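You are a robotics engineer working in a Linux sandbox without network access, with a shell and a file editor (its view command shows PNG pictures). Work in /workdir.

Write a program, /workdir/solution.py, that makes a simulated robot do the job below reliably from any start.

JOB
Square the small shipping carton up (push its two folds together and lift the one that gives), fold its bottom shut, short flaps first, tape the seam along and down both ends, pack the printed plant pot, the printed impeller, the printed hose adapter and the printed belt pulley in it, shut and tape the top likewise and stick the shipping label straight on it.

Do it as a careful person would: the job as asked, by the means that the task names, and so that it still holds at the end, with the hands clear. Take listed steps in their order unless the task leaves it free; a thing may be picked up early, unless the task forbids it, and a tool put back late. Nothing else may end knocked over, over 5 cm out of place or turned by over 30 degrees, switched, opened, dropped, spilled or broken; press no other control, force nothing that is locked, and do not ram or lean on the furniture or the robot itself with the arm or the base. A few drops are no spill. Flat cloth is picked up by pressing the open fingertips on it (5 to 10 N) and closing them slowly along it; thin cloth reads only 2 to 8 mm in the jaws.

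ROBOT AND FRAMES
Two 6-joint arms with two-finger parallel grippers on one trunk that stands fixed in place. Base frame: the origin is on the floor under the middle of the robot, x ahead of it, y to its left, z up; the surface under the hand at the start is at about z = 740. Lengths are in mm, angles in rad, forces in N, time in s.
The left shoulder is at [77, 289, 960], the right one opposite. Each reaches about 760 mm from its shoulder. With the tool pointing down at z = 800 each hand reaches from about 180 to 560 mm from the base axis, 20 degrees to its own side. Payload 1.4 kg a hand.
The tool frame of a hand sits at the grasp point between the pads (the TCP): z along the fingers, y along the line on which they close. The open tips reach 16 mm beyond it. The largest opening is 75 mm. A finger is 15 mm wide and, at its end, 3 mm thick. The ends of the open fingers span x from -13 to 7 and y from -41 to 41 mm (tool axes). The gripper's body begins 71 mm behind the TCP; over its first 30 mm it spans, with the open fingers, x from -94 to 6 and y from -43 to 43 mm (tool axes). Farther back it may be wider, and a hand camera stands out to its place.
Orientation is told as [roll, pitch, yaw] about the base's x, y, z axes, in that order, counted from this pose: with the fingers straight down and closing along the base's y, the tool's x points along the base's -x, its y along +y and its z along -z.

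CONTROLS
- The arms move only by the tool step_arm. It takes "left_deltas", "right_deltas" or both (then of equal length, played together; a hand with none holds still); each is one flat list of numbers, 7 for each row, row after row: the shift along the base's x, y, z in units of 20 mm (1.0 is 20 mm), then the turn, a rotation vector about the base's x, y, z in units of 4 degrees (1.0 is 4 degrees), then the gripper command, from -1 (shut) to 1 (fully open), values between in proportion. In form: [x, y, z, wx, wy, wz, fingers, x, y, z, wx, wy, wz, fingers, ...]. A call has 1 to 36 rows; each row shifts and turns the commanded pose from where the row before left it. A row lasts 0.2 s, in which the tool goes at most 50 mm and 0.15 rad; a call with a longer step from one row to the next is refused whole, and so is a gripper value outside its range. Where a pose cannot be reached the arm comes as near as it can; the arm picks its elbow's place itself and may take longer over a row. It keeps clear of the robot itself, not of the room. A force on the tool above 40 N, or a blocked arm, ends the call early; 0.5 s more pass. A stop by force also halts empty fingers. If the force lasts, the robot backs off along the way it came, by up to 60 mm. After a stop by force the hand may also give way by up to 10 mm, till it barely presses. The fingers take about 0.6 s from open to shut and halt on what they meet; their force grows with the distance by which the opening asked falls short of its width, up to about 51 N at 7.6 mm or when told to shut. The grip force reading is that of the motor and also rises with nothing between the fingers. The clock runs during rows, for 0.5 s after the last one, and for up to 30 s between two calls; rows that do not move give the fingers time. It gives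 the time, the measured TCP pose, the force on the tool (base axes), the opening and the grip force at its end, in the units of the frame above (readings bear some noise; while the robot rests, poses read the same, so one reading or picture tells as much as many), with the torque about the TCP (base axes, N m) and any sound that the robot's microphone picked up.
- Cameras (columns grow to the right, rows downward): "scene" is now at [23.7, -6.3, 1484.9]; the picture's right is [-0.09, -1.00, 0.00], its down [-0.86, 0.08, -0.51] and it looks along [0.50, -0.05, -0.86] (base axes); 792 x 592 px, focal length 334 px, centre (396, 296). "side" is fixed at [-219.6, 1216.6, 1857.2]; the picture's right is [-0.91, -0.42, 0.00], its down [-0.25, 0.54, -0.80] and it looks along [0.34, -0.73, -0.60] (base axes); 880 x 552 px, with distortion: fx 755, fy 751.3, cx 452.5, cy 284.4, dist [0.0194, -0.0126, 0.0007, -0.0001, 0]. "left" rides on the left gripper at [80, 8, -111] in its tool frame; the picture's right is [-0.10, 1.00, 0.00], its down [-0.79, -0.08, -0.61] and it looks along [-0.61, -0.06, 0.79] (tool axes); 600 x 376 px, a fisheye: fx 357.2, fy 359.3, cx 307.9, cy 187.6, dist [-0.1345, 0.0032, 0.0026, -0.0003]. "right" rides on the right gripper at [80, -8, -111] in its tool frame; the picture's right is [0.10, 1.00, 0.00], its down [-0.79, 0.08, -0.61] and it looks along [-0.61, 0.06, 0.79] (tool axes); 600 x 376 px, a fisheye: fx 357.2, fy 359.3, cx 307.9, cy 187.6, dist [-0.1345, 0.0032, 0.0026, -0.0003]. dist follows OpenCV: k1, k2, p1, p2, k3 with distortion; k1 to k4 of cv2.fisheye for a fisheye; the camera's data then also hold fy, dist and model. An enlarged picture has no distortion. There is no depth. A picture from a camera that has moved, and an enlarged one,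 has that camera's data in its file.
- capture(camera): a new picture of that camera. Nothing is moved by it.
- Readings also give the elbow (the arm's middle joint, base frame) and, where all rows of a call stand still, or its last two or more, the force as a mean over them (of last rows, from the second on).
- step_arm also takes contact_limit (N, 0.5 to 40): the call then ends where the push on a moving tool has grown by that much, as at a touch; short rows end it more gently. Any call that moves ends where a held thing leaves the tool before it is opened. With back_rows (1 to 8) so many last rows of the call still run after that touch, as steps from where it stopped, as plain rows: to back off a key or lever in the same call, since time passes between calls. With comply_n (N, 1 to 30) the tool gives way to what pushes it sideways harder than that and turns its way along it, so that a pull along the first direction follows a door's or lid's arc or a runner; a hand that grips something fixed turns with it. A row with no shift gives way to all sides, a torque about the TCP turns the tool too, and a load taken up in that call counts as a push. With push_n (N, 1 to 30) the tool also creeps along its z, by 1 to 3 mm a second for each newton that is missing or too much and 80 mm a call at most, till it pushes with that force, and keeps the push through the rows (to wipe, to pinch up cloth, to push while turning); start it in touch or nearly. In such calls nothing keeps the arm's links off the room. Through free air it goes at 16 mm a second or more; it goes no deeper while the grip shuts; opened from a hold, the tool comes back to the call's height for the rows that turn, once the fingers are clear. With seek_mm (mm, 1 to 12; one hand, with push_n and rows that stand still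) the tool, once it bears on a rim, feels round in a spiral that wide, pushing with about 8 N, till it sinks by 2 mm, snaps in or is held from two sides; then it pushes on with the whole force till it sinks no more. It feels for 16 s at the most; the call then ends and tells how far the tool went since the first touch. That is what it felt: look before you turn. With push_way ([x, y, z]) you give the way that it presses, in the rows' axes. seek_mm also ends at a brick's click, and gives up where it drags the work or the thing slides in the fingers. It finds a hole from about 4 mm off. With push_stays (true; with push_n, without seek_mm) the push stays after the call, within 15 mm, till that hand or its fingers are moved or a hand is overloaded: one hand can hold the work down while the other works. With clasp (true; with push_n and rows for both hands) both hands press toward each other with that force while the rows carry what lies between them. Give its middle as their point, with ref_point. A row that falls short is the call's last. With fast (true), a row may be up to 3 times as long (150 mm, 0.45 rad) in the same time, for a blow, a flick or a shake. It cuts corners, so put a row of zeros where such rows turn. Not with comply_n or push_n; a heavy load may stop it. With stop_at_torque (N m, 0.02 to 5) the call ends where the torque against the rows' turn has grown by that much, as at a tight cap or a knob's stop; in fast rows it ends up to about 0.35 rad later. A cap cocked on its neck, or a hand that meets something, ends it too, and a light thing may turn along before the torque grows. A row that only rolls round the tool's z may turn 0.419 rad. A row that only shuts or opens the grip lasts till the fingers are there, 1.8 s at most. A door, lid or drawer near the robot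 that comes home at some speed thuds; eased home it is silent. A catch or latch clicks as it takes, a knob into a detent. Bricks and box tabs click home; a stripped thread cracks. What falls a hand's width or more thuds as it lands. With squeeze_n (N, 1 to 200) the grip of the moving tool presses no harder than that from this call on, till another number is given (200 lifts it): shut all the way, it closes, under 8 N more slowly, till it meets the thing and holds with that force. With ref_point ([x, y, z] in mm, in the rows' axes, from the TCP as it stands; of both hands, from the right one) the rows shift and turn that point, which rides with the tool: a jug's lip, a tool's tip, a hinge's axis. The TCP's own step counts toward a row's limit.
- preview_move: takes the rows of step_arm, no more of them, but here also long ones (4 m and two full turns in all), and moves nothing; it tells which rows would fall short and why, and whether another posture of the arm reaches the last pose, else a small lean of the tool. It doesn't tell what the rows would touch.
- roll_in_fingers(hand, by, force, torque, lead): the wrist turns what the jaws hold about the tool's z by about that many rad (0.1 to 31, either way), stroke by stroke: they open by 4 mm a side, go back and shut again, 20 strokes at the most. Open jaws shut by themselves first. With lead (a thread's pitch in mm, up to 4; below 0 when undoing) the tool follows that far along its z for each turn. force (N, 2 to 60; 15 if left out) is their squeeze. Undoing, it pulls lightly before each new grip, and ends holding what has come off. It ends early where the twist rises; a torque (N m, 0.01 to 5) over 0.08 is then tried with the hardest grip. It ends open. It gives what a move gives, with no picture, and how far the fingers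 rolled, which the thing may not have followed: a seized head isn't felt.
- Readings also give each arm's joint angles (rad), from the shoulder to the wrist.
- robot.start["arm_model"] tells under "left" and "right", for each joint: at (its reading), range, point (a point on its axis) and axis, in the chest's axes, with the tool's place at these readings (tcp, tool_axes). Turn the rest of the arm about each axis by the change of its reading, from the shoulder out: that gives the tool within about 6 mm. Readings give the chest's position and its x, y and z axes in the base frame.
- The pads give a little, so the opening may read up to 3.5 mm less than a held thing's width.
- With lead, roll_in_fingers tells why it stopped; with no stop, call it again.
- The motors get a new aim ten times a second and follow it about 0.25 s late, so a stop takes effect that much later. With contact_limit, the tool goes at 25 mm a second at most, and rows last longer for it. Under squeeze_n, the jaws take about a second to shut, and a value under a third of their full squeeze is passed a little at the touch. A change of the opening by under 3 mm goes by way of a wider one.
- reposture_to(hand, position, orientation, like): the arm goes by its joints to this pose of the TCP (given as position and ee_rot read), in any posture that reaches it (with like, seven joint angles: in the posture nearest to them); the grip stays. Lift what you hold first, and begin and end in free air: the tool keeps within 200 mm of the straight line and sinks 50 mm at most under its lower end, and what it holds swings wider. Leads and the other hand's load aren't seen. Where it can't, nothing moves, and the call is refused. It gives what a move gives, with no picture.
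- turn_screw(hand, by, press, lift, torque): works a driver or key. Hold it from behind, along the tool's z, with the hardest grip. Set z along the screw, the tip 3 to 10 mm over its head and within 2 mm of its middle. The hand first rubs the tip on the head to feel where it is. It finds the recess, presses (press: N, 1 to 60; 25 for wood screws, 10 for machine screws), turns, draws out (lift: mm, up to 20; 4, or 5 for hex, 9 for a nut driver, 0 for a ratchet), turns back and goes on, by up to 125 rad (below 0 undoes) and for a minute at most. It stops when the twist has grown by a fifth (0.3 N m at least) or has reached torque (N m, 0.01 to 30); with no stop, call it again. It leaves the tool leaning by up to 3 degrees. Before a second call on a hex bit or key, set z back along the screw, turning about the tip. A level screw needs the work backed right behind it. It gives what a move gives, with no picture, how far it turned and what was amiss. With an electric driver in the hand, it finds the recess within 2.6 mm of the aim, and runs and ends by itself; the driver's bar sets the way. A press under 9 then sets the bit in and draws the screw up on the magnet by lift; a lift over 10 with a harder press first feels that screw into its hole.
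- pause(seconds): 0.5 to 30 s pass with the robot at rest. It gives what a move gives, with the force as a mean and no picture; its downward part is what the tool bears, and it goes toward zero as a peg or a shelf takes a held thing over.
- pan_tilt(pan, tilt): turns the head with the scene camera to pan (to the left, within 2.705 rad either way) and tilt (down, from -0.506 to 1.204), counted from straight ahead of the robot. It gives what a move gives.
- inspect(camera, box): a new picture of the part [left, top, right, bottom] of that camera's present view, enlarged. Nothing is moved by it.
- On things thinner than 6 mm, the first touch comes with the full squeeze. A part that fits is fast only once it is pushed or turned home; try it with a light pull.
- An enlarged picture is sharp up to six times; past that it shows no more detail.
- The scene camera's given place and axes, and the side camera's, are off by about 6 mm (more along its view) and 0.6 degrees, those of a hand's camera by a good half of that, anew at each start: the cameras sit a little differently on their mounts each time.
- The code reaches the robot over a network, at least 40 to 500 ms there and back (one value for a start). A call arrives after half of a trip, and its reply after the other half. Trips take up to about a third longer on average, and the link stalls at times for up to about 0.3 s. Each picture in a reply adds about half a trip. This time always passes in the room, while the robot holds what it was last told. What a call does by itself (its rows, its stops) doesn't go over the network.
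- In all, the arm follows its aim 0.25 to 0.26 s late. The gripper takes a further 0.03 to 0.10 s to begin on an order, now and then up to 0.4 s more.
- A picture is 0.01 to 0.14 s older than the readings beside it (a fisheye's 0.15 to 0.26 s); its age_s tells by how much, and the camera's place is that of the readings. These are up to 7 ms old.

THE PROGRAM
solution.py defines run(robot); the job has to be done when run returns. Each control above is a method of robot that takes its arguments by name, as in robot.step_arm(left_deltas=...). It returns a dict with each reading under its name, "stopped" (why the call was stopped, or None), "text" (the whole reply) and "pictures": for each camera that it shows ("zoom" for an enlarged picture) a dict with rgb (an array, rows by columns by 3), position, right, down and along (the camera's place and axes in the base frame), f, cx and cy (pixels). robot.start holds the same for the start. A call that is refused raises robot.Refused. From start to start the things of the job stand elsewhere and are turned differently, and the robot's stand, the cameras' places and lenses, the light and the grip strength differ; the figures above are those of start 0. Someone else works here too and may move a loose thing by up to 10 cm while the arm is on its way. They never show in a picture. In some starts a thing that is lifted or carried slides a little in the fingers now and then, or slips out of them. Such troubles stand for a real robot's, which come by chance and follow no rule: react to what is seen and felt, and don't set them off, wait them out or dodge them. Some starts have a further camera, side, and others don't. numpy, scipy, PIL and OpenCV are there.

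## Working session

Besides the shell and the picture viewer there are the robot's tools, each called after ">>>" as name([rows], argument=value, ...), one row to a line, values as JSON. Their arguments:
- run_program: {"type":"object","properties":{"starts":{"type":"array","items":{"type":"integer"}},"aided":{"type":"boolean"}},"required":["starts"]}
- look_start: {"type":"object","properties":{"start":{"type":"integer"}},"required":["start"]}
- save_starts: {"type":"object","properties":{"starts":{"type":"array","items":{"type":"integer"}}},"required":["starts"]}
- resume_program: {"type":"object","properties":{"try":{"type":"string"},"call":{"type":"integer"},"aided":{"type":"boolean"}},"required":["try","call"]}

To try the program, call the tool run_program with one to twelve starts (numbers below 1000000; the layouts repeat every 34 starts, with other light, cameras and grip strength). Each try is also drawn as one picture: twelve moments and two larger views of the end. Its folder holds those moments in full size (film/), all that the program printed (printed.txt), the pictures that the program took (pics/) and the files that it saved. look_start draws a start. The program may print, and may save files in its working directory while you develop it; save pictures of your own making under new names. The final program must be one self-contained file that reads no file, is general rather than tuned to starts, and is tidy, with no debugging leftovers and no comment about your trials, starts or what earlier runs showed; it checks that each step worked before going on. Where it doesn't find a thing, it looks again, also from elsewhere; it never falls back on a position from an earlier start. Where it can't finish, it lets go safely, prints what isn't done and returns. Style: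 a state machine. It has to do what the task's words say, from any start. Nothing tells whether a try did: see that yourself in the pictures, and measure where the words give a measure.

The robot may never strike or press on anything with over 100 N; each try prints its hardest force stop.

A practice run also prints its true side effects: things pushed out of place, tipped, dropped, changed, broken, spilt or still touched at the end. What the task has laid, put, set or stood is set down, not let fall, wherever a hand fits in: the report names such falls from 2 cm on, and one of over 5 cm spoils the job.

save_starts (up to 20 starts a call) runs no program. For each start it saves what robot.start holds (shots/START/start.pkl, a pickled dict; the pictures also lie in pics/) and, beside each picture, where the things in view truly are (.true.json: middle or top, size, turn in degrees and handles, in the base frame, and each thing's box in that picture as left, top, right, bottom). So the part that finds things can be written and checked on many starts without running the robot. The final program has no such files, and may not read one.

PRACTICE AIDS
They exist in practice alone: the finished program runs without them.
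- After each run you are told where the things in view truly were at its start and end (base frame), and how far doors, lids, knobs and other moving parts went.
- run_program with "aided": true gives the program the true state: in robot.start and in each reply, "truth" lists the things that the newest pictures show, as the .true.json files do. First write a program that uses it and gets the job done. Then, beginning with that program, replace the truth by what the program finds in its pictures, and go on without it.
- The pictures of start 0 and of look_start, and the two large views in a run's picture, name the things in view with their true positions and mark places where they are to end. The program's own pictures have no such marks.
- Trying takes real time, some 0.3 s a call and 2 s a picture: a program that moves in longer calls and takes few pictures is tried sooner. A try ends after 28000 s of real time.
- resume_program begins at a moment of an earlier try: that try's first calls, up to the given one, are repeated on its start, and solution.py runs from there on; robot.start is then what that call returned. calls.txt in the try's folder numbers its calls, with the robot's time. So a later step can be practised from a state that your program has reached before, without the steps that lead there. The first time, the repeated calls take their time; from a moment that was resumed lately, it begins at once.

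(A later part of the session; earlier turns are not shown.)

```bash
cd /workdir && cat src/30_arms.py src/40_poses.py
```

```text
# ---------------------------------------------------------------- the arms

LOWEST = vec(-2.583, -1.536, .035, -1.536, .035, -2.059)
HIGHEST = vec(3.019, 2.059, 3.054, 1.536, 3.107, 2.059)
STIFFNESS = vec(80, 80, 80, 10, 10, 10)                     # N m per rad
UPPER_ARM, FOREARM, FOREARM_BEND = 264.0, math.hypot(245, 60), math.atan2(60, 245)
DOWN = np.diag([-1.0, 1.0, -1.0])
REST = np.radians([0, -30, 100, 35, 90, 0])
TIP = 16.0
SHUT, WIDE = 0.0, 75.0


class Aim(namedtuple("Aim", "position axes loads opening", defaults=((), None))):
    """Where the tool is to be, the (force, point) pairs that it is to exert there, and how far its fingers open."""

    @property
    def tip(self):
        return self.position + TIP * self.axes[:, 2]

    def shifted(self, shift):
        return Aim(self.position + shift, self.axes, tuple((force, at + shift) for force, at in self.loads), self.opening)

    def back(self, distance):
        return self.free().shifted(-distance * self.axes[:, 2])

    def free(self):
        return self._replace(loads=())

    def pushing(self, force, at=None):
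        return self._replace(loads=self.loads + ((force, self.tip if at is None else at),))

    def opened(self, opening):
        return self._replace(opening=opening)


def fingertip(point, tool, opening=None):
    return Aim(point - TIP * tool[:, 2], tool, (), opening)


# What a hand carries, in the tool's frame: spheres round it, its weight and where that acts.
Burden = namedtuple("Burden", "spheres weight centre")


def joints(hand, aim):
    """The joint angles for an aim, and how far it lies inside the arm's reach, roughly in mm."""
    side, x, z = SIDE[hand], aim.axes[:, 0], aim.axes[:, 2]
    wrist = aim.position - 166.3 * z - 44 * x - (60, 300 * side, 960)
    swing = math.atan2(wrist[1], wrist[0])
    out = vec(math.cos(swing), math.sin(swing), 0)
    yaw = math.asin(max(-1.0, min(1.0, z[1] * out[0] - z[0] * out[1])))
    pitch = (math.atan2(-z[2], z @ out) + math.pi / 2) % (2 * math.pi) - math.pi / 2
    ahead, up = wrist @ out - 20 - 74 * math.cos(pitch), wrist[2] + 74 * math.sin(pitch)
    span = math.hypot(ahead, up)
    bend = math.acos(max(-1.0, min(1.0, (span ** 2 - UPPER_ARM ** 2 - FOREARM ** 2) / (2 * UPPER_ARM * FOREARM))))
    shoulder = math.atan2(ahead, up) - math.atan2(FOREARM * math.sin(bend), UPPER_ARM + FOREARM * math.cos(bend))
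    elbow = bend + FOREARM_BEND
    under = -math.sin(pitch) * out - math.cos(pitch) * Z
    roll = math.atan2(x @ cross(z, under), x @ under)
    q = vec(-side * swing, shoulder, elbow, pitch - shoulder - elbow + math.pi / 2, math.pi / 2 + side * yaw, -side * roll)
    return q, min(200 * min((q - LOWEST).min(), (HIGHEST - q).min()), UPPER_ARM + FOREARM - span)


def links(hand, q):
    """The tool's pose at joint angles, with a point on each joint's axis, those axes, and the forearm's start."""
    side = SIDE[hand]
    out = vec(math.cos(q[0]), -side * math.sin(q[0]), 0)
    left = vec(-out[1], out[0], 0)
    fore, pitch = q[1] + q[2] - math.pi / 2, q[1] + q[2] + q[3] - math.pi / 2
    base = vec(60, 300 * side, 960)
    shoulder = base + 20 * out
    elbow = shoulder + UPPER_ARM * (math.sin(q[1]) * out + math.cos(q[1]) * Z)
    forward, over = math.cos(fore) * out - math.sin(fore) * Z, math.sin(fore) * out + math.cos(fore) * Z
    knuckle = elbow + 245 * forward + 60 * over
    straight, up = math.cos(pitch) * out - math.sin(pitch) * Z, math.sin(pitch) * out + math.cos(pitch) * Z
    wrist = knuckle + 74 * straight
    yaw, roll = side * (q[4] - math.pi / 2), -side * q[5]
    z = math.cos(yaw) * straight + math.sin(yaw) * left
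    y = math.cos(yaw) * left - math.sin(yaw) * straight
    x, y = math.sin(roll) * y - math.cos(roll) * up, math.cos(roll) * y + math.sin(roll) * up
    tool = Aim(wrist + 166.3 * z + 44 * x, np.column_stack([x, y, z]))
    points, turns = vec(base, shoulder, elbow, knuckle, wrist, wrist), vec(-side * Z, left, left, left, side * up, -side * z)
    return tool, points, turns, elbow + 50 * forward + 60 * over


def hand_spheres(opening):
    fingers = [(x, side * (opening / 2 + y), z, r) for side in (1, -1) for x, y, z, r in
               ((-3, 0, 8, 8), (-12, 2, -12, 13), (-8, 8, -45, 15), (-40, 11, -42, 15), (-72, 12, -58, 17))]
    return np.vstack([beads((-44, 0, -166), (-44, 0, -105), 32, 3), beads((10, 0, -110), (62, 0, -112), 10, 4), [(80, 0, -113, 22)],
                      [(x, y, -86, 23) for x in (-75, -44, -12) for y in (-24, 24)], fingers])


def arm_spheres(hand, q, opening=SHUT, burden=None):
    """Spheres round an arm, from the shoulder out, its hand and what that carries."""
    tool, (_, shoulder, elbow, knuckle, wrist, _), turns, forearm = links(hand, q)
    share = np.arange(6)[:, None] / 5
    centres = np.vstack([shoulder + share[1:] * (elbow - shoulder), forearm + share * (knuckle - forearm),
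                         (knuckle + wrist) / 2, wrist, wrist + 50 * SIDE[hand] * turns[4]])
    held = HAND_SPHERES[round(opening / 5)]
    held = held.copy() if burden is None else np.vstack([held, burden.spheres])
    held[:, :3] = tool.position + held[:, :3] @ tool.axes.T
    return np.vstack([np.column_stack([centres, ARM_RADII]), held])


ARM_RADII = vec([36, 36, 36, 40, 42] + [38] * 6 + [40, 33, 34])
HAND_SPHERES = [hand_spheres(opening) for opening in range(0, 80, 5)]


def command_for(hand, aim, burden=None):
    """The pose to command so that the soft joints, giving way to the loads, bring the tool to the aim."""
    loads = aim.loads + (((burden.weight * Z, aim.position + aim.axes @ burden.centre),) if burden else ())
    if not loads:
        return aim
    q = joints(hand, aim)[0]
    nominal, points, turns, _ = links(hand, q)
    torques = sum((np.cross(at - points, force) * turns).sum(1) for force, at in loads) / 1000
    bent = links(hand, q + torques / STIFFNESS)[0]
    return Aim(aim.position + bent.position - nominal.position, bent.axes)


def find_route(start, goal, room, wanted=28):
    """Joint angles that lead from start to goal, by two growing trees; room(q) is the clearance there."""
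    ends = [(q, room(q) - 3) for q in (start, goal)]

    def is_free(a, b):
        count = math.ceil(np.abs(b - a).max() / .045) + 1
        for share in sorted(np.linspace(0, 1, count), key=lambda s: abs(s - .5)):
            q = a + share * (b - a)
            if room(q) < min(wanted, *(spare + 60 * np.abs(q - end).max() for end, spare in ends)):
                return False
        return True

    if is_free(start, goal):
        return [goal]
    random = np.random.default_rng(1)
    trees = [[[start]], [[goal]]]
    for attempt in range(1500):
        grown, other = trees[attempt % 2], trees[1 - attempt % 2]
        target = start + random.random() * (goal - start) + random.normal(size=6) * .6 * min(1.5, .4 + attempt / 100) - vec(0, .3, 0, 0, 0, 0)
        target = np.clip(target, LOWEST + vec(1.2, .4, .5, .1, .3, .05), HIGHEST - vec(1.6, .3, .4, .1, .3, .05))
        branch = min(grown, key=lambda path: norm(path[-1] - target))
        target = branch[-1] + (target - branch[-1]) * min(1, .7 / norm(target - branch[-1]))
        if not is_free(branch[-1], target):
            continue
        grown.append(branch + [target])
        meeting = min(other, key=lambda path: norm(path[-1] - target))
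        if is_free(target, meeting[-1]):
            path = (grown[-1] + meeting[::-1])[::1 if attempt % 2 == 0 else -1]
            short = [start]
            while len(path) > 1:
                path = path[next(i for i in range(len(path) - 1, 0, -1) if i == 1 or is_free(path[0], path[i])):]
                short.append(path[0])
            return short[1:]
    return None


class Arms:
    """Moves the two arms and keeps track of what they were last told."""

    def __init__(self, robot):
        self.robot = robot
        self.reading = robot.start
        self.burden = dict.fromkeys(HANDS)
        self.opening = {hand: self.width(hand) for hand in HANDS}
        self.aim = {hand: self.pose(hand) for hand in HANDS}
        self.command = dict(self.aim)
        self.sounds = []

    def pose(self, hand):
        return Aim(vec(self.reading[hand + "_position"]), Rotation.from_euler("xyz", self.reading[hand + "_ee_rot"]).as_matrix() @ DOWN)

    def width(self, hand):
        return float(self.reading[hand + "_gripper_width"])

    def spheres(self, hand):
        return arm_spheres(hand, joints(hand, self.pose(hand))[0], max(0, min(WIDE, self.width(hand))), self.burden[hand])

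    def note(self, reply):
        self.reading = reply
        self.sounds += [line for line in reply["text"].splitlines() if line.startswith("heard")]

    def pause(self, seconds):
        self.note(self.robot.pause(seconds=seconds))

    def move(self, speed=25, turn=7, squeeze=None, **ways):
        """Plays aims (one or a list for each hand) together, at so many mm and degrees a row at the most."""
        ways = {hand: way if isinstance(way, list) else [way] for hand, way in ways.items()}
        rows = {hand: [] for hand in ways}
        for aims in zip(*ways.values()):
            deltas = {}
            for hand, aim in zip(ways, aims):
                before, after = self.command[hand], command_for(hand, aim, self.burden[hand])
                deltas[hand] = (after.position - before.position, turn_between(before.axes, after.axes))
                self.aim[hand], self.command[hand] = aim, after
                self.opening[hand] = self.opening[hand] if aim.opening is None else aim.opening
            count = max(1, *(math.ceil(max(norm(shift) / speed, norm(angle) / turn)) for shift, angle in deltas.values()))
            for hand, (shift, angle) in deltas.items():
                rows[hand] += [[*shift / count / 20, *angle / count / 4, self.opening[hand] / WIDE * 2 - 1]] * count
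        options = {"squeeze_n": squeeze} if squeeze else {}
        for first in range(0, len(next(iter(rows.values()))), 36):
            try:
                self.note(self.robot.step_arm(**{hand + "_deltas": [float(v) for row in rows[hand][first:first + 36] for v in row]
                                                 for hand in ways}, **options))
                fault = self.reading["stopped"] or ("out of reach" in self.reading["text"] and "a pose was out of reach")
            except self.robot.Refused as refusal:
                fault = str(refusal)
            if fault:
                for hand in ways:
                    self.aim[hand] = self.command[hand] = self.pose(hand)
                raise Trouble(f"the move ended early: {fault}")

    def fingers(self, hand, opening, squeeze=200):
        """Opens or shuts the fingers and gives their width."""
        self.move(squeeze=squeeze, **{hand: self.aim[hand].opened(opening)})
        return self.width(hand)

    def beyond(self, hand, aim, point=None):
        """How far a point that rides with the tool, by default its tip, is from where the aim puts it."""
        point, pose = aim.tip if point is None else point, self.pose(hand)
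        return pose.position + pose.axes @ aim.axes.T @ (point - aim.position) - point

    def touch(self, most=30, **feelers):
        """Feels along a way from an aim, for each hand (aim, way[, point]), till the tool bears on something.

        The command leads by 10 mm, and a tool that does not follow it is in touch. Gives how far along the way that is.
        """
        depths = dict.fromkeys(feelers, 0.0)
        for _ in range(8):
            self.move(6, **{hand: aim.free().shifted((depths[hand] + 10) * way) for hand, (aim, way, *_) in feelers.items()})
            found = {hand: self.beyond(hand, aim, *point) @ way for hand, (aim, way, *point) in feelers.items()}
            if all(abs(found[hand] - depths[hand]) < 2.5 for hand in feelers):
                return found
            if max(found.values()) > most:
                break
            depths = found
        raise Trouble("nothing was felt where it should be")

    def settle(self, hand):
        """Takes out what the tool, in free air, has come to rest off its aim."""
        aim = self.aim[hand]
        error = aim.position - self.pose(hand).position
        if norm(error) > 2:
            self.move(**{hand: aim.shifted(.8 * error)})

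    def travel(self, obstacles, speed=36, **goals):
        """Brings hands to their aims through free air, round the obstacles and each other."""
        here = {hand: joints(hand, self.pose(hand))[0] for hand in HANDS}
        ways = {}
        for hand, goal in goals.items():
            q, spare = joints(hand, goal)
            if spare < 0:
                raise Trouble(f"the {hand} hand cannot reach {goal.position.round()}")
            other = OTHER[hand]
            beside = arm_spheres(other, here[other], self.opening[other], self.burden[other])

            def room(angles):
                spheres = arm_spheres(hand, angles, WIDE if goal.opening else self.opening[hand], self.burden[hand])
                wrist = spheres[12]
                return min(clearance(spheres, obstacles + TRUNK), separation(spheres, beside) - 20,
                           math.hypot(wrist[0] - 60, wrist[1] - 300 * SIDE[hand]) - 70 if wrist[0] > 0 else -1)

            route = find_route(np.clip(here[hand], LOWEST, HIGHEST), q, room)
            if route is None:
                raise Trouble(f"no way found for the {hand} arm")
            ways[hand], here[hand] = self.spread(hand, [here[hand]] + route, speed), q
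        if len(ways) == 2:
            count = max(map(len, ways.values()))
            both = {hand: way + way[-1:] * (count - len(way)) for hand, way in ways.items()}
            shapes = [[arm_spheres(hand, q, WIDE, self.burden[hand]) for q in both[hand]] for hand in HANDS]
            turns = [both] if min(map(separation, *shapes)) > 50 else [{hand: way} for hand, way in ways.items()]
        else:
            turns = [ways]
        for together in turns:
            self.move(48, 8.4, **{hand: [links(hand, q)[0].opened(goals[hand].opening) for q in way[:-1]] + [goals[hand]]
                                  for hand, way in together.items()})

    @staticmethod
    def spread(hand, route, speed):
        """One set of joint angles a row along a route, slower at its corners and ends."""
        rows = []
        for a, b in zip(route, route[1:]):
            poses = [links(hand, q)[0] for q in np.linspace(a, b, 9)]
            count = 8 * max(max(norm(p.position - o.position) / speed, norm(turn_between(o.axes, p.axes)) / (speed / 4.7))
                            for o, p in zip(poses, poses[1:]))
            pace = np.r_[.5, np.ones(max(0, math.ceil(count - 1))), .5]
            rows += [a + share * (b - a) for share in np.cumsum(pace) / pace.sum()]
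        return rows


def rest_aim(hand):
    return links(hand, REST)[0]


# ---------------------------------------------------------------- the poses of each manoeuvre

SQUARE_ON, ASLANT = 90.0, 135.0           # the seam's heading for two-handed work, and for taping


def outward(hand, point):
    """The level direction from a shoulder to a point."""
    return unit(level(point - (60, 300 * SIDE[hand], 0)))


def from_above(hand, point, tilt, roll=0, opening=None):
    """The fingertips at a point, with the tool leaning away from its shoulder."""
    way = outward(hand, point)
    return fingertip(point, axes(leaning(way, tilt), -way) @ rot(Z, roll), opening)


def drag_aim(hand, flat, height):
    point = flat.at(70 if hand == "left" else -190, 0, height)
    return from_above(hand, point, float(np.clip((norm(level(point - (60, 300 * SIDE[hand], 0))) - 330) / 6, 5, 45)), 0, SHUT)


def pin_aim(flat, across, height):
    """The left fingertips, which slip in between the near flaps and hold the lower one down."""
    way = heading(flat.yaw - 107)
    return fingertip(flat.at(-20, across, height), axes(leaning(way, 33), cross(Z, way)), SHUT)


def hold_aim(flat, height):
    """The right fingertips on the far flaps, opposite the left ones."""
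    return from_above("right", flat.at(-10, 92, height), 30, 0, SHUT)


def fold_aim(flat, angle, radius=150, height=3):
    """The right fingertips on the fold that gives, with the end wall raised to an angle."""
    lean = .3 + .25 * float(np.clip((angle - 60) / 40, 0, 1))
    tool = axes(.1 * flat.across + lean * flat.along - (1.02 - .4 * lean) * Z, -flat.across)
    return fingertip(flat.at(-112 - radius * cos(angle), -30, height + radius * sin(angle)), tool, SHUT)


# A quarter turn about the seam's direction, near side up. From the middle of the walls, as the carton is before it:
# how far it reaches down and away from the robot, and where the fingertips go (away, up). Then how far the tools
# dip at first, and how much they point along the seam at first and at last.
Quarter = namedtuple("Quarter", "below beyond axle dip slants")
STAND_UP = Quarter(FLANK, TUBE, (-10, 36), 22, (62, 56))
LAY_DOWN = Quarter(TUBE, FLANK, (-28, 8), 27, (56, 50))
SET_UPRIGHT = Quarter(FLANK, WALL / 2 + 3, (-30, 34), 24, (56, 46))


def clasp_aim(hand, carton, quarter, share, lift=0, gap=0, force=0):
    """Both open fingertips on an end wall, part of the way through a quarter turn."""
    inward, turn = -SIDE[hand] * carton.along, rot(carton.along, 90 * share)
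    slant = np.interp(share, (0, 1), quarter.slants)
    tool = turn @ axes(cos(slant) * leaning(carton.across, 90 - quarter.dip) + sin(slant) * inward, inward)
    height = quarter.beyond * sin(90 * share) + quarter.below * cos(90 * share) + lift
    point = carton.at(SIDE[hand] * (END + gap), 0, height) + turn @ (quarter.axle[0] * carton.across + quarter.axle[1] * Z)
    return fingertip(point, tool, 60).pushing(force * inward)


def carry_aim(hand, carton, lift=0, gap=0, force=0):
    """The shut fingertips high on an end wall, to turn the carton about the vertical."""
    inward = -SIDE[hand] * carton.along
    point = carton.at(SIDE[hand] * (END + gap), 0, UPSIDE_DOWN - 30 + lift)
    if hand == "left":
        tool = axes(.7 * inward + .15 * carton.across - Z, -carton.across - inward)
    else:
        tool = axes(.6 * inward + .85 * outward(hand, point) - Z, inward)
    return fingertip(point, tool, SHUT).pushing(force * inward)


def short_flap_aim(hand, carton, top, angle, gap=0, force=0, radius=50):
    out = SIDE[hand] * carton.along
    up_the_flap, off_the_flap = cos(angle) * Z - sin(angle) * out, cos(angle) * out + sin(angle) * Z
    point = carton.at(SIDE[hand] * 108.5, 0, top - 8) + radius * up_the_flap + (6 + gap) * off_the_flap
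    tilt = float(np.interp(angle, (0, 75, 115, 165), (50, 25, 25, 8)))
    return fingertip(point, axes(leaning(-out, tilt), out), SHUT).pushing(-force * off_the_flap)


def pinch_aim(carton, top, angle=0, lift=0, down=0, opening=None):
    """The left fingers round the end of the far long flap, which is folded in by an angle."""
    t, n = carton.along, carton.across
    up_the_flap = cos(angle) * Z - sin(angle) * n
    tool = axes(-sin(62) * t - cos(62) * up_the_flap, cos(62) * t - sin(62) * up_the_flap)
    aim = Aim(carton.at(80, 74.5, top - 4 + lift) + 50 * up_the_flap, tool, (), opening)
    return aim.pushing(-down * Z, carton.at(30))


def near_flap_aim(carton, top, angle, gap=0, force=0):
    n = carton.across
    up_the_flap, off_the_flap = cos(angle) * Z + sin(angle) * n, sin(angle) * Z - cos(angle) * n
    point = carton.at(-25, -74.5, top - 4) + np.interp(angle, (30, 70), (52, 58)) * up_the_flap + (4 + gap) * off_the_flap
    return fingertip(point, axes(leaning(n, 55 - angle / 3), -n), SHUT).pushing(-force * off_the_flap)


def straddle_aim(carton, top, angle=90, gap=0, force=0):
    """The left fingertips, one over each long flap; the far flap is folded in by an angle."""
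    n = carton.across
    up_the_flap, off_the_flap = cos(angle) * Z - sin(angle) * n, sin(angle) * Z + cos(angle) * n
    point = carton.at(70, 74.5, top - 4) + 46 * up_the_flap + (5 + gap) * off_the_flap
    return fingertip(point - 31 * n, axes(leaning(-carton.along, 27), -Z), 60).pushing(-force * off_the_flap, point)


def steady_aim(carton, top, force=0):
    """The left fingertips on the far edge of the top, clear of the tape gun at the left end."""
    way = heading(carton.yaw - 215)
    return fingertip(carton.at(50, 58, top), axes(leaning(way, 55), -way) @ rot(Z, -20), SHUT).pushing(-force * Z)


# A grip on the tape gun's handle: the tool's pose in the gun's frame. The gun is fetched by the plain one and
# works by the reversed one, with the hand's camera towards the roll.
PLAIN_GRIP = Aim(vec(-80, -17, -4), DOWN)
REVERSED_GRIP = Aim(vec(-42, -17, -4), axes(leaning(X, 10), X))


def gun_grip_aim(gun, grip, lift=0, opening=None):
    return Aim(gun.put(grip.position + (GUN_HALF + lift) * Z), gun.axes @ grip.axes, (), opening)


def gun_burden(grip):
    spheres = np.column_stack([(GUN_SPHERES[:, :3] - grip.position) @ grip.axes, GUN_SPHERES[:, 3]])
    return Burden(spheres, 5.5, (vec(25, -5, -3) - grip.position) @ grip.axes)


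def roller_aim(carton, grip, along, height, pitch, force=np.zeros(3), across=0):
    """The hand's pose that puts the roller's axis square across the seam; at pitch 0 the gun points straight down."""
    t = carton.along
    x, y = leaning(-t, pitch), -leaning(t, 90 - pitch)
    gun = np.column_stack([x, y, cross(x, y)])
    point = carton.at(along, across, height)
    return Aim(point + gun @ (grip.position - ROLLER), gun @ grip.axes).pushing(force, point)


def part_aim(part, spot, way, tilt, height=0, opening=None):
    """The fingers round a part, the tool leaning along a way with its camera trailing."""
    return Aim(spot.at(0, 0, height + part.grip + TIP * cos(tilt)), axes(leaning(way, tilt), -way), (), opening)


def part_burden(part, tilt):
    radius, height = part_size(part)
    down = vec(sin(tilt), 0, cos(tilt))
    return Burden(np.r_[down * (part.grip + TIP * cos(tilt) - height / 2), radius + 3][None], 0, np.zeros(3))


TILTS = (8, 20, 35, 47)                   # at more than the last, the hand's camera would meet the table

# Where each part goes in the carton (along, across), and how far the tool leans so that the hand fits in.
SLOTS = {IMPELLER: (-71, 17, 34), PULLEY: (73, -17, 35), ADAPTER: (28, 16, 15), POT: (-21, -16, 11)}


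def slot_aim(part, carton, height, along=None):
    slot, across, tilt = SLOTS[part]
    spot = Spot(*carton.at(slot if along is None else along, across)[:2], 0)
    return part_aim(part, spot, -SIDE[part.hand] * carton.along, tilt, height)


def label_aim(label, height, skew, tilt, depth=13, opening=None):
    """The left fingers above and below the label's free end, coming at it from an angle to its length."""
    way = heading(label.yaw + 180 + skew)
    return fingertip(label.at(LABEL_LENGTH / 2, 0, height) + depth * way, axes(leaning(way, 90 - tilt), cross(Z, way)), opening)
```

```bash
cd /workdir && cat src/60_job.py
```

```text
# ---------------------------------------------------------------- the job

def together(aims_of, values):
    """Lists of aims for both hands, one for each value."""
    return {hand: [aims_of(hand, value) for value in values] for hand in HANDS}


class Job:
    """The state machine. A state does one step and returns the name of the next one."""

    def __init__(self, robot):
        self.arms = Arms(robot)
        self.eyes = Eyes(robot, self.arms)
        self.scene = Scene()
        self.plan = self.gun_home = None
        self.state, self.attempts = "survey", {}
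        self.top = UPSIDE_DOWN          # the height of the face that is being shut
        self.grip = None                # how the right hand holds the gun

    def run(self):
        while self.state != "done":
            self.step()

    def step(self):
        self.state = getattr(self, self.state)()

    # ------------------------------------------------------------ moving and looking

    def travel(self, without=None, speed=36, **goals):
        table = [table_box(self.scene.bench)] if self.scene.bench else []
        self.arms.travel(self.scene.boxes(without) + table, speed, **goals)

    def rest(self, *hands):
        self.travel(**{hand: rest_aim(hand) for hand in hands})

    def search(self, what, finder):
        """Looks for a thing from straight ahead and then with the head turned."""
        found = finder(self.eyes.overview())
        for pan in () if found else (-.45, .45, 0):
            view = self.eyes.view(self.eyes.picture(pan, 1.05))
            found = found or finder(view)
        if not found:
            raise Trouble(f"the {what} was not found")
        return found

    def look_for_gun(self):
        rough = self.search("tape gun", lambda view: find_gun(view, self.scene.bench))
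        self.scene.gun = find_gun(self.eyes.close_up(rough.at(0, 0, 30), 260), self.scene.bench) or rough

    def look_for_part(self, part, view=None):
        def finder(view):
            view.hide([box.corners() for box in gun_boxes(self.scene.gun)] if self.scene.gun else [])
            return find_part(view, part, self.scene.bench)

        self.scene.parts[part] = view and finder(view) or self.search(part.name, finder)

    def look_for_label(self):
        bench = self.scene.bench
        label = find_label(self.eyes.close_up(bench.at(270, 150, 60), 330), bench) or self.search("label", lambda view: find_label(view, bench))
        self.scene.feeder = Spot(*label.at(-LABEL_AHEAD)[:2], label.yaw)
        return label

    def carton_view(self, height=80):
        """A close-up of the carton, with other things of its colours struck out."""
        view = self.eyes.close_up(self.scene.carton.at(0, 0, height), 320)
        view.hide(board_pictures(self.scene.board, 16) if self.scene.board else [])
        view.hide([box.corners() for box in gun_boxes(self.scene.gun)] if self.scene.gun else [])
        return view

    def look_at_carton(self, shape, *extra):
        """Updates the carton's spot and gives the shape's extra values."""
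        view = self.carton_view()
        spot, values, quality = fit_carton(view, self.scene.carton, shape, extra)
        if quality < .88 or spot.off(self.scene.carton)[0] > 20:
            spot, values, quality = max((spot, values, quality), fit_carton(view, self.scene.carton, shape, extra, 100), key=lambda fit: fit[2])
        if quality < .75:
            raise Trouble("the carton does not look as it should")
        self.scene.carton = spot
        return values

    # ------------------------------------------------------------ getting ready

    def survey(self):
        scene = self.scene
        self.travel(**{hand: rest_aim(hand).opened(SHUT) for hand in HANDS})
        view = self.eyes.calibrate()
        scene.bench = find_bench(view) or self.search("table", find_bench)
        scene.carton = find_flat(view, scene.bench) or self.search("carton", lambda other: find_flat(other, scene.bench))
        self.look_for_gun()
        self.look_for_label()
        for part in PARTS:
            self.look_for_part(part, view)
        view.hide([scene.carton.put(corners(FLAT_LOW, FLAT_HIGH))])
        scene.board = find_board(view, scene.bench)
        self.gun_home = scene.gun
        self.plan = Plan(scene)
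        return "make_room"

    def make_room(self):
        """Sets aside the parts that stand where the work is to be done."""
        for part in PARTS:
            hand, spot = self.plan.better_spot(part)
            if spot:
                tilt = self.pick(hand, part, TILTS)
                way, _, _ = best_grasp(hand, part, spot, (tilt,), self.scene.boxes())
                self.travel(**{hand: part_aim(part, spot, way, tilt, 60)})
                self.set_down(hand, part_aim(part, spot, way, tilt, 10))
                self.scene.parts[part] = spot
                self.arms.move(**{hand: part_aim(part, spot, way, tilt, 75)})
                if hand != part.hand:
                    self.rest(hand)
        self.rest(*HANDS)
        return "align"

    def reach_round(self, hand, aim_of, spot, refine, thing):
        """Brings the open fingers round a thing, by the hand's camera and by the feel of the table.

        aim_of(spot) is the grip on it. Gives that grip as it turned out, or None where the thing is not at the spot.
        """
        arms = self.arms
        self.travel(**{hand: aim_of(spot).shifted(66 * Z)})
        seen = refine(self.eyes.from_hand(hand), spot, None)
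        if seen and 15 < seen.off(spot)[0] < 45:
            spot = seen
            self.travel(thing, **{hand: aim_of(spot).shifted(66 * Z)})
            seen = refine(self.eyes.from_hand(hand), spot, None)
        if not seen or seen.off(spot)[0] > 15:
            return None
        spot = Spot(*(spot.origin + .6 * (seen.origin - spot.origin - arms.beyond(hand, arms.aim[hand])))[:2], spot.yaw)
        grip = aim_of(spot)
        low = grip.shifted((TABLE + 14 - grip.tip[2]) * Z)
        arms.move(15, **{hand: [low.shifted(40 * Z), low.shifted(10 * Z)]})
        height = 14 - arms.touch(**{hand: (low, -Z)})[hand] - 7 * abs(grip.axes[2, 0])
        arms.move(**{hand: grip.shifted((height + 5) * Z)})
        seen = refine(self.eyes.from_hand(hand), spot, height)
        if not seen or seen.off(spot)[0] > 25:
            arms.move(15, **{hand: low.shifted(60 * Z)})
            return None
        grip = aim_of(seen).shifted((height + 3) * Z)
        arms.move(8, **{hand: grip})
        arms.settle(hand)
        return grip

    def pick(self, hand, part, tilts):
        """Picks a part up and gives the tool's tilt, at which it stays upright."""
        arms, scene = self.arms, self.scene
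        for _ in range(3):
            way, tilt, _ = best_grasp(hand, part, scene.parts[part], tilts, scene.boxes(part))
            grip = self.reach_round(hand, lambda spot: part_aim(part, spot, way, tilt, opening=WIDE), scene.parts[part],
                                    lambda view, spot, height: refine_part(view, part, spot, height), part)
            if grip:
                break
            self.rest(hand)
            self.look_for_part(part)
        else:
            raise Trouble(f"the {part.name} was not under the hand")
        width = arms.fingers(hand, SHUT, 22)
        arms.move(15, **{hand: grip.shifted(70 * Z).opened(SHUT)})
        if min(width, arms.width(hand)) < 1.1 * part_size(part)[0]:
            raise Trouble(f"the {part.name} was not gripped")
        arms.burden[hand] = part_burden(part, tilt)
        del scene.parts[part]
        return tilt

    def set_down(self, hand, aim):
        """Lowers a part from just above till it stands, and lets go."""
        arms = self.arms
        arms.move(12, **{hand: aim.shifted(8 * Z)})
        depth = arms.touch(**{hand: (aim, -Z)})[hand]
        arms.move(**{hand: aim.shifted((1 - depth) * Z)})
        arms.burden[hand] = None
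        arms.fingers(hand, min(WIDE, arms.width(hand) + 16))

    def look_for_flat(self):
        self.scene.carton = self.search("flat carton", lambda view: find_flat(view, self.scene.bench))
        self.scene.carton_size = (FLAT_LOW, FLAT_HIGH)
        return self.scene.carton

    def align(self):
        """Slides the flat carton to where it can be squared, under a fingertip of each hand."""
        arms, goal = self.arms, self.plan.squaring
        for _ in range(4):
            flat = self.look_for_flat()
            if self.plan.squaring_cost(flat) < self.plan.squaring_cost(goal) + 100 or flat.off(goal)[0] < 8 and flat.off(goal)[1] < 3:
                break
            self.travel(**{hand: drag_aim(hand, flat, 45) for hand in HANDS})
            if self.carton_has_moved(lambda: [corners(FLAT_LOW, FLAT_HIGH)]):
                self.rest(*HANDS)
                continue
            depths = arms.touch(**{hand: (drag_aim(hand, flat, 12), -Z) for hand in HANDS})

            def dragging(hand, share):
                aim, ahead = (drag_aim(hand, flat.towards(goal, s), 12 - depths[hand]) for s in (share, share + .01))
                return aim.pushing(-5 * Z + (2.2 * unit(ahead.tip - aim.tip) if share else 0))

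            arms.move(8, **together(dragging, np.linspace(0, 1, 2 + int(flat.off(goal)[1] / 8))))
            arms.move(12, **together(lambda hand, height: drag_aim(hand, goal, height), (14, 50)))
            self.rest(*HANDS)
        return "square"

    def carton_has_moved(self, shape):
        """With the hands already near: whether the carton is no longer where it was seen."""
        spot, _, quality = fit_carton(self.carton_view(40), self.scene.carton, shape)
        distance, angle = spot.off(self.scene.carton)
        return quality < .75 or distance > 14 or angle > 6

    # ------------------------------------------------------------ squaring and turning the carton

    def pin(self, flat):
        """Wedges the left fingertips in between the near flaps, while the right ones keep the carton from sliding."""
        arms = self.arms
        depths = arms.touch(left=(pin_aim(flat, -108, 18), -Z), right=(hold_aim(flat, 18), -Z))
        upper, hold = 18 - depths["left"], hold_aim(flat, 18 - depths["right"]).pushing(-15 * Z)
        for below in (6, 8, 4.5, 9):
            arms.move(10, left=[pin_aim(flat, -112, upper + 14), pin_aim(flat, -148, upper + 10), pin_aim(flat, -148, upper - below + 1)], right=[hold] * 3)
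            error = arms.beyond("left", pin_aim(flat, -148, upper - below))[2]
            arms.move(4, left=pin_aim(flat, -117, upper - below - .5 * error))
            across = (arms.pose("left").tip - flat.origin) @ flat.across
            arms.move(4, left=pin_aim(flat, across, upper - 8).pushing(3 * flat.across - 10 * Z))
            if 6.5 < TABLE + upper - arms.pose("left").tip[2] < 13:
                return pin_aim(flat, across, upper - 8)
            arms.move(10, left=pin_aim(flat, -148, upper + 10))
        raise Trouble("the fingertips did not get in between the flaps")

    def square(self):
        """Pins the lower wall by its flap, raises the fold that gives and pushes it on past square, so that it stays."""
        arms, flat = self.arms, self.scene.carton
        self.travel(left=pin_aim(flat, -108, 45), right=hold_aim(flat, 45))
        if self.carton_has_moved(lambda: [corners(FLAT_LOW, FLAT_HIGH)]):
            self.rest(*HANDS)
            return "align"
        pin = self.pin(flat).pushing(3 * flat.across - 15 * Z)
        arms.move(left=[pin] * 2, right=[hold_aim(flat, 45), fold_aim(flat, 0, 170, 40)])
        height = 9 - arms.touch(right=(fold_aim(flat, 0, 167, 6), -Z))["right"]
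        arms.move(8, right=fold_aim(flat, 0, 165, height))
        depth = arms.touch(right=(fold_aim(flat, 0, 156, height), flat.along))["right"]
        felt = Spot(*flat.at(depth - 4)[:2], flat.yaw)

        def raising(hand, angle, radius):
            way = np.interp(angle, (15, 50), (1, sin(angle))) * (flat.along - .38 * flat.across) + min(0, cos(angle)) * Z
            push = np.interp(angle, (10, 45, 120, 135), (7, 2.5, 2.5, 3.5)) * way
            return pin.pushing(-.8 * level(push)) if hand == "left" else fold_aim(felt, angle, radius, height).pushing(push)

        def overbend(angles, radius, seconds):
            arms.move(7, **together(lambda hand, angle: raising(hand, angle, radius(angle)), angles))
            arms.pause(seconds)
            arms.move(12, left=[pin] * 5, right=[fold_aim(felt, angle, radius(angle) + 5, height) for angle in (125, 110, 95, 80)]
                      + [fold_aim(felt, 62, radius(0) + 25, height)])
            return self.look_at_carton(lambda angle: [lying_shape(angle)], 80)[0]

        self.scene.carton_size = (vec(-END, -TUBE, 0), vec(END, TUBE, 2 * FLANK))
        skew = overbend((0, 0, 5, 10, 20, 35, 50, 70, 90, 105, 120, 135, 137), lambda angle: 152 - angle / 18, 8)
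        for _ in range(3):
            if 35 < skew < 86:
                arms.move(15, right=[fold_aim(felt, skew - 20, 175, height), fold_aim(felt, skew - 15, 125, height)])
                skew = overbend((*steps(skew - 8, 135, 15), 138), lambda angle: 125, min(10, 92 - skew))
        arms.move(15, left=[pin.free().shifted(10 * Z), pin.free().shifted(35 * Z - 30 * flat.across)], right=[fold_aim(felt, 55, 190)] * 2)
        self.rest(*HANDS)
        if skew < 35:
            return "align"
        skew, = self.look_at_carton(lambda angle: [lying_shape(angle)], skew)
        if abs(skew - 90) > 10:
            raise Trouble("the carton did not stay square")
        return "stand_up"

    def quarter_turn(self, quarter, goal, size):
        """Takes the carton between both hands, turns its near side up and sets it down at a spot."""
        arms, start = self.arms, self.scene.carton
        self.travel(**{hand: clasp_aim(hand, start, quarter, 0, 0, 26) for hand in HANDS})
        depths = arms.touch(**{hand: (clasp_aim(hand, start, quarter, 0, 0, 2), -SIDE[hand] * start.along) for hand in HANDS})
        gap = 2 - sum(depths.values()) / 2

        def turning(hand, stage):
            return clasp_aim(hand, start.towards(goal, min(1, 1.6 * stage[0])), quarter, *stage, gap, 5.5)

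        arms.move(12, 5, **together(turning, [(0, 0), (0, 18)] + [(share, 18) for share in steps(0, 1, .17)]))
        arms.move(5, **together(turning, [(1, -3)]))
        self.scene.carton, self.scene.carton_size = goal, size
        arms.move(10, **together(lambda hand, away: clasp_aim(hand, goal, quarter, 1, 0, away), (gap, 28)))
        self.rest(*HANDS)

    def stand_up(self):
        self.quarter_turn(STAND_UP, self.plan.square_on, self.open_size())
        return "fold_short_flaps"

    def open_size(self):
        return vec(-END, -FLANK, 0), vec(END, FLANK, self.top + FLAP)

    def look_at_open_carton(self, short):
        return self.look_at_carton(lambda near, far: standing_shape(self.top, (short, short, near, far)), 0, 0)

    # ------------------------------------------------------------ shutting a face

    def fold_short_flaps(self):
        """Folds both short flaps in, well past level, since they spring back."""
        arms, top = self.arms, self.top
        self.look_at_open_carton(0)
        carton = self.scene.carton
        first, last = (0, 165) if top == UPSIDE_DOWN else (-30, 150)
        self.travel(**{hand: short_flap_aim(hand, carton, top, first, 35) for hand in HANDS})
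        arms.move(10, **together(lambda hand, angle: short_flap_aim(hand, carton, top, angle, 0, 1.5 + angle / 66), range(first, last + 1, 15)))
        arms.pause(3 if top == UPSIDE_DOWN else 15)
        arms.move(15, **together(lambda hand, angle: short_flap_aim(hand, carton, top, angle), range(last - 15, 59, -15)))
        arms.move(**{hand: short_flap_aim(hand, carton, top, 45, 50) for hand in HANDS})
        self.rest(*HANDS)
        return "fetch_gun" if top == UPSIDE_DOWN else "fold_long_flaps"

    def fetch_gun(self):
        """Lays the gun down near by, turned so that it can be taken up the way in which it works."""
        self.take_gun(PLAIN_GRIP)
        self.lay_gun(self.plan.parking)
        self.rest("right")
        return "fold_long_flaps"

    def take_gun(self, grip):
        arms, scene = self.arms, self.scene
        for _ in range(3):
            self.look_for_gun()
            aim = self.reach_round("right", lambda spot: gun_grip_aim(spot, grip, 0, 60), scene.gun, refine_gun, "gun")
            if aim:
                break
            self.rest("right")
        else:
            raise Trouble("the tape gun was not under the hand")
        if not 17 < arms.fingers("right", SHUT) < 27:
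            raise Trouble("the tape gun was not gripped")
        self.grip, arms.burden["right"], scene.gun = grip, gun_burden(grip), None
        arms.move(10, right=aim.shifted(75 * Z).opened(SHUT))

    def lay_gun(self, spot):
        arms = self.arms
        self.travel(speed=26, right=gun_grip_aim(spot, self.grip, 70))
        arms.move(12, right=gun_grip_aim(spot, self.grip, 15))
        arms.move(5, right=gun_grip_aim(spot, self.grip, 0))
        arms.burden["right"] = None
        arms.move(5, right=gun_grip_aim(spot, self.grip, -1))
        arms.fingers("right", 56)
        arms.move(18, right=gun_grip_aim(spot, self.grip, 80))
        self.grip, self.scene.gun = None, spot

    def fold_long_flaps(self):
        """Draws the carton round by its far flap, folds both long flaps and leaves the left hand holding them down."""
        arms, top, goal = self.arms, self.top, self.plan.taping
        _, far = self.look_at_open_carton(90)
        start = self.scene.carton
        start = start.turned(max(0, SQUARE_ON + 2 - start.yaw), start.at(80, FLANK))
        self.travel(left=pinch_aim(start, top, far, opening=50).back(70))
        arms.move(15, left=pinch_aim(start, top, far))
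        if not 1.2 < arms.fingers("left", SHUT) < 6:
            raise Trouble("the far flap was not gripped")
        arms.move(10, 3, left=[pinch_aim(start.towards(goal, share), top, far, 4, -1) for share in np.linspace(0, 1, 6)] + [pinch_aim(goal, top, far)])
        self.scene.carton = goal
        self.look_at_open_carton(90)
        carton = self.scene.carton
        pinch = pinch_aim(goal, top, far)

        def folding(hand, stage):
            push = near_flap_aim(carton, top, stage[0], 0, stage[1])
            force, at = push.loads[0]
            return push if hand == "right" else pinch.pushing(-(force @ carton.across) * carton.across, at).pushing(-5 * Z, carton.at(30))

        self.travel(right=near_flap_aim(carton, top, 0, 40))
        arms.move(8, 4, **together(folding, [(0, 0)] + [(angle, 1 + angle / 16) for angle in range(0, 81, 10)] + [(90, 10)]))
        if abs(arms.beyond("right", arms.aim["right"])[2]) > 18:
            raise Trouble("the near flap did not go down")
        most = next((angle for angle in (76, 70, 64) if Sweep([("left", pinch_aim(carton, top, angle))]).cost([]) < 150), 58)
        arms.move(8, 4, left=[pinch_aim(carton, top, angle, 0, 5) for angle in steps(0, most, 13)])
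        arms.pause(4)
        free = most - 31
        arms.move(8, 4, left=[pinch_aim(carton, top, most - 16, 0, 3), pinch_aim(carton, top, free)])
        arms.fingers("left", 22)
        arms.move(15, left=pinch_aim(carton, top, free).back(75))
        self.scene.carton_size = (vec(-END, -FLANK, 0), vec(END, FLANK, top + 60))
        over = straddle_aim(carton, top, free - 8, 8)
        self.travel(left=over.shifted(45 * Z))
        arms.move(12, left=over)
        arms.move(6, left=[straddle_aim(carton, top, angle, 0, np.interp(angle, (free - 8, 90), (1, 7))) for angle in steps(free - 8, 90, 9)])
        off = near_flap_aim(carton, top, 90)
        arms.move(8, left=straddle_aim(carton, top).pushing(-20 * Z), right=off.shifted(4 * Z))
        arms.move(right=off.shifted(60 * Z - 40 * carton.across))
        self.scene.carton_size = (vec(-END, -FLANK, 0), vec(END, FLANK, top))
        self.rest("right")
        return "tape"

    def look_at_shut_carton(self):
        self.look_at_carton(lambda: standing_shape(self.top))
        return self.scene.carton

    def tape(self):
        """Rolls the tape up the right end, along the seam and down the left end, and cuts it."""
        arms, top = self.arms, self.top
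        carton = self.look_at_shut_carton()
        t, hold = carton.along, arms.aim["left"]
        self.take_gun(REVERSED_GRIP)

        def roller(along, up, pitch, force=0 * Z):
            return roller_aim(carton, self.grip, along, top + up, pitch, force)

        def feel(aim, way):
            return arms.touch(right=(aim, way, aim.loads[0][1]))["right"]

        self.travel(speed=26, right=roller(-160, -50, -15))
        arms.pause(.5)
        self.grip = refine_grip(self.eyes.close_up(carton.at(-170, 0, top + 20), 220), arms.pose("right"), self.grip) or self.grip
        arms.move(8, right=roller(-150, -50, -15))
        wall = -127 + feel(roller(-127, -50, -15), t)
        arms.move(5, right=roller(wall, -50, -15, 6.5 * t), left=hold.pushing(-4 * t))
        arms.move(5, right=roller(wall, -14, -15, 6.5 * t))
        arms.move(6, right=roller(wall - 10, -14, -15), left=hold)
        arms.move(8, right=[roller(wall - 10, 22, -15), roller(wall + 21, 22, -15)])
        up = 13 - feel(roller(wall + 21, 13, -15), -Z)
        arms.move(6, right=[roller(wall + 21, up, -15, -7 * Z), roller(wall + 84, up, -15, -7 * Z)])
        arms.move(10, left=[hold.free(), hold.free().shifted(68 * Z + 40 * t)])
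        self.rest("left")
        arms.move(6, right=[roller(30, up, 0, -7 * Z), roller(98, up, 15, -7 * Z)])
        self.carton_view(top)
        arms.move(8, right=[roller(98, up, 15), roller(100, up + 18, 15), roller(137, 20, 50), roller(140, -14, 58)])
        self.travel(left=steady_aim(carton, top + 12).back(30))
        depth = arms.touch(left=(steady_aim(carton, top + 3), -Z))["left"]
        steady = steady_aim(carton, top + 3 - depth, 11)
        arms.move(8, left=steady)
        wall = 128 - feel(roller(128, -14, 58), -t)
        arms.move(5, right=roller(wall, -14, 58, -6.5 * t), left=steady.pushing(3 * t))
        arms.move(5, right=roller(wall, -52, 52, -6.5 * t))
        arms.move(6, right=roller(wall + 16, -48, 52), left=steady)
        arms.move(15, left=[steady.free(), steady.shifted(12 * Z).back(40)])
        self.rest("left")
        arms.move(10, right=[roller(150, -20, 50), roller(160, 60, 35)])
        self.lay_gun(self.plan.parking)
        self.rest("right")
        return "turn_back" if top == UPSIDE_DOWN else "return_gun"

    def turn_back(self):
        """Brings the carton round again to where both hands can turn it over."""
        arms, start, goal = self.arms, self.look_at_shut_carton(), self.plan.square_on
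        self.travel(**{hand: carry_aim(hand, start, 0, 22) for hand in HANDS})
        depths = arms.touch(**{hand: (carry_aim(hand, start, 0, 2), -SIDE[hand] * start.along) for hand in HANDS})
        gap = 2 - sum(depths.values()) / 2
        stages = [(0, 0)] + [(share, 14) for share in np.linspace(0, 1, 6)] + [(1, -3)]
        arms.move(10, 4, **together(lambda hand, stage: carry_aim(hand, start.towards(goal, stage[0]), stage[1], gap, 4.5), stages))
        self.scene.carton = goal
        arms.move(10, **together(lambda hand, away: carry_aim(hand, goal, 0, away), (gap, 26)))
        self.rest(*HANDS)
        return "lay_down"

    def lay_down(self):
        self.look_at_shut_carton()
        self.quarter_turn(LAY_DOWN, self.plan.square_on, (vec(-END, -WALL / 2 - 4, 0), vec(END, TUBE, 2 * FLANK)))
        return "set_upright"

    def set_upright(self):
        self.look_at_carton(lambda: [corners(*self.scene.carton_size)])
        self.top = UPRIGHT
        self.quarter_turn(SET_UPRIGHT, self.plan.square_on, self.open_size())
        return "done"


def run(robot):
    Job(robot).run()
```

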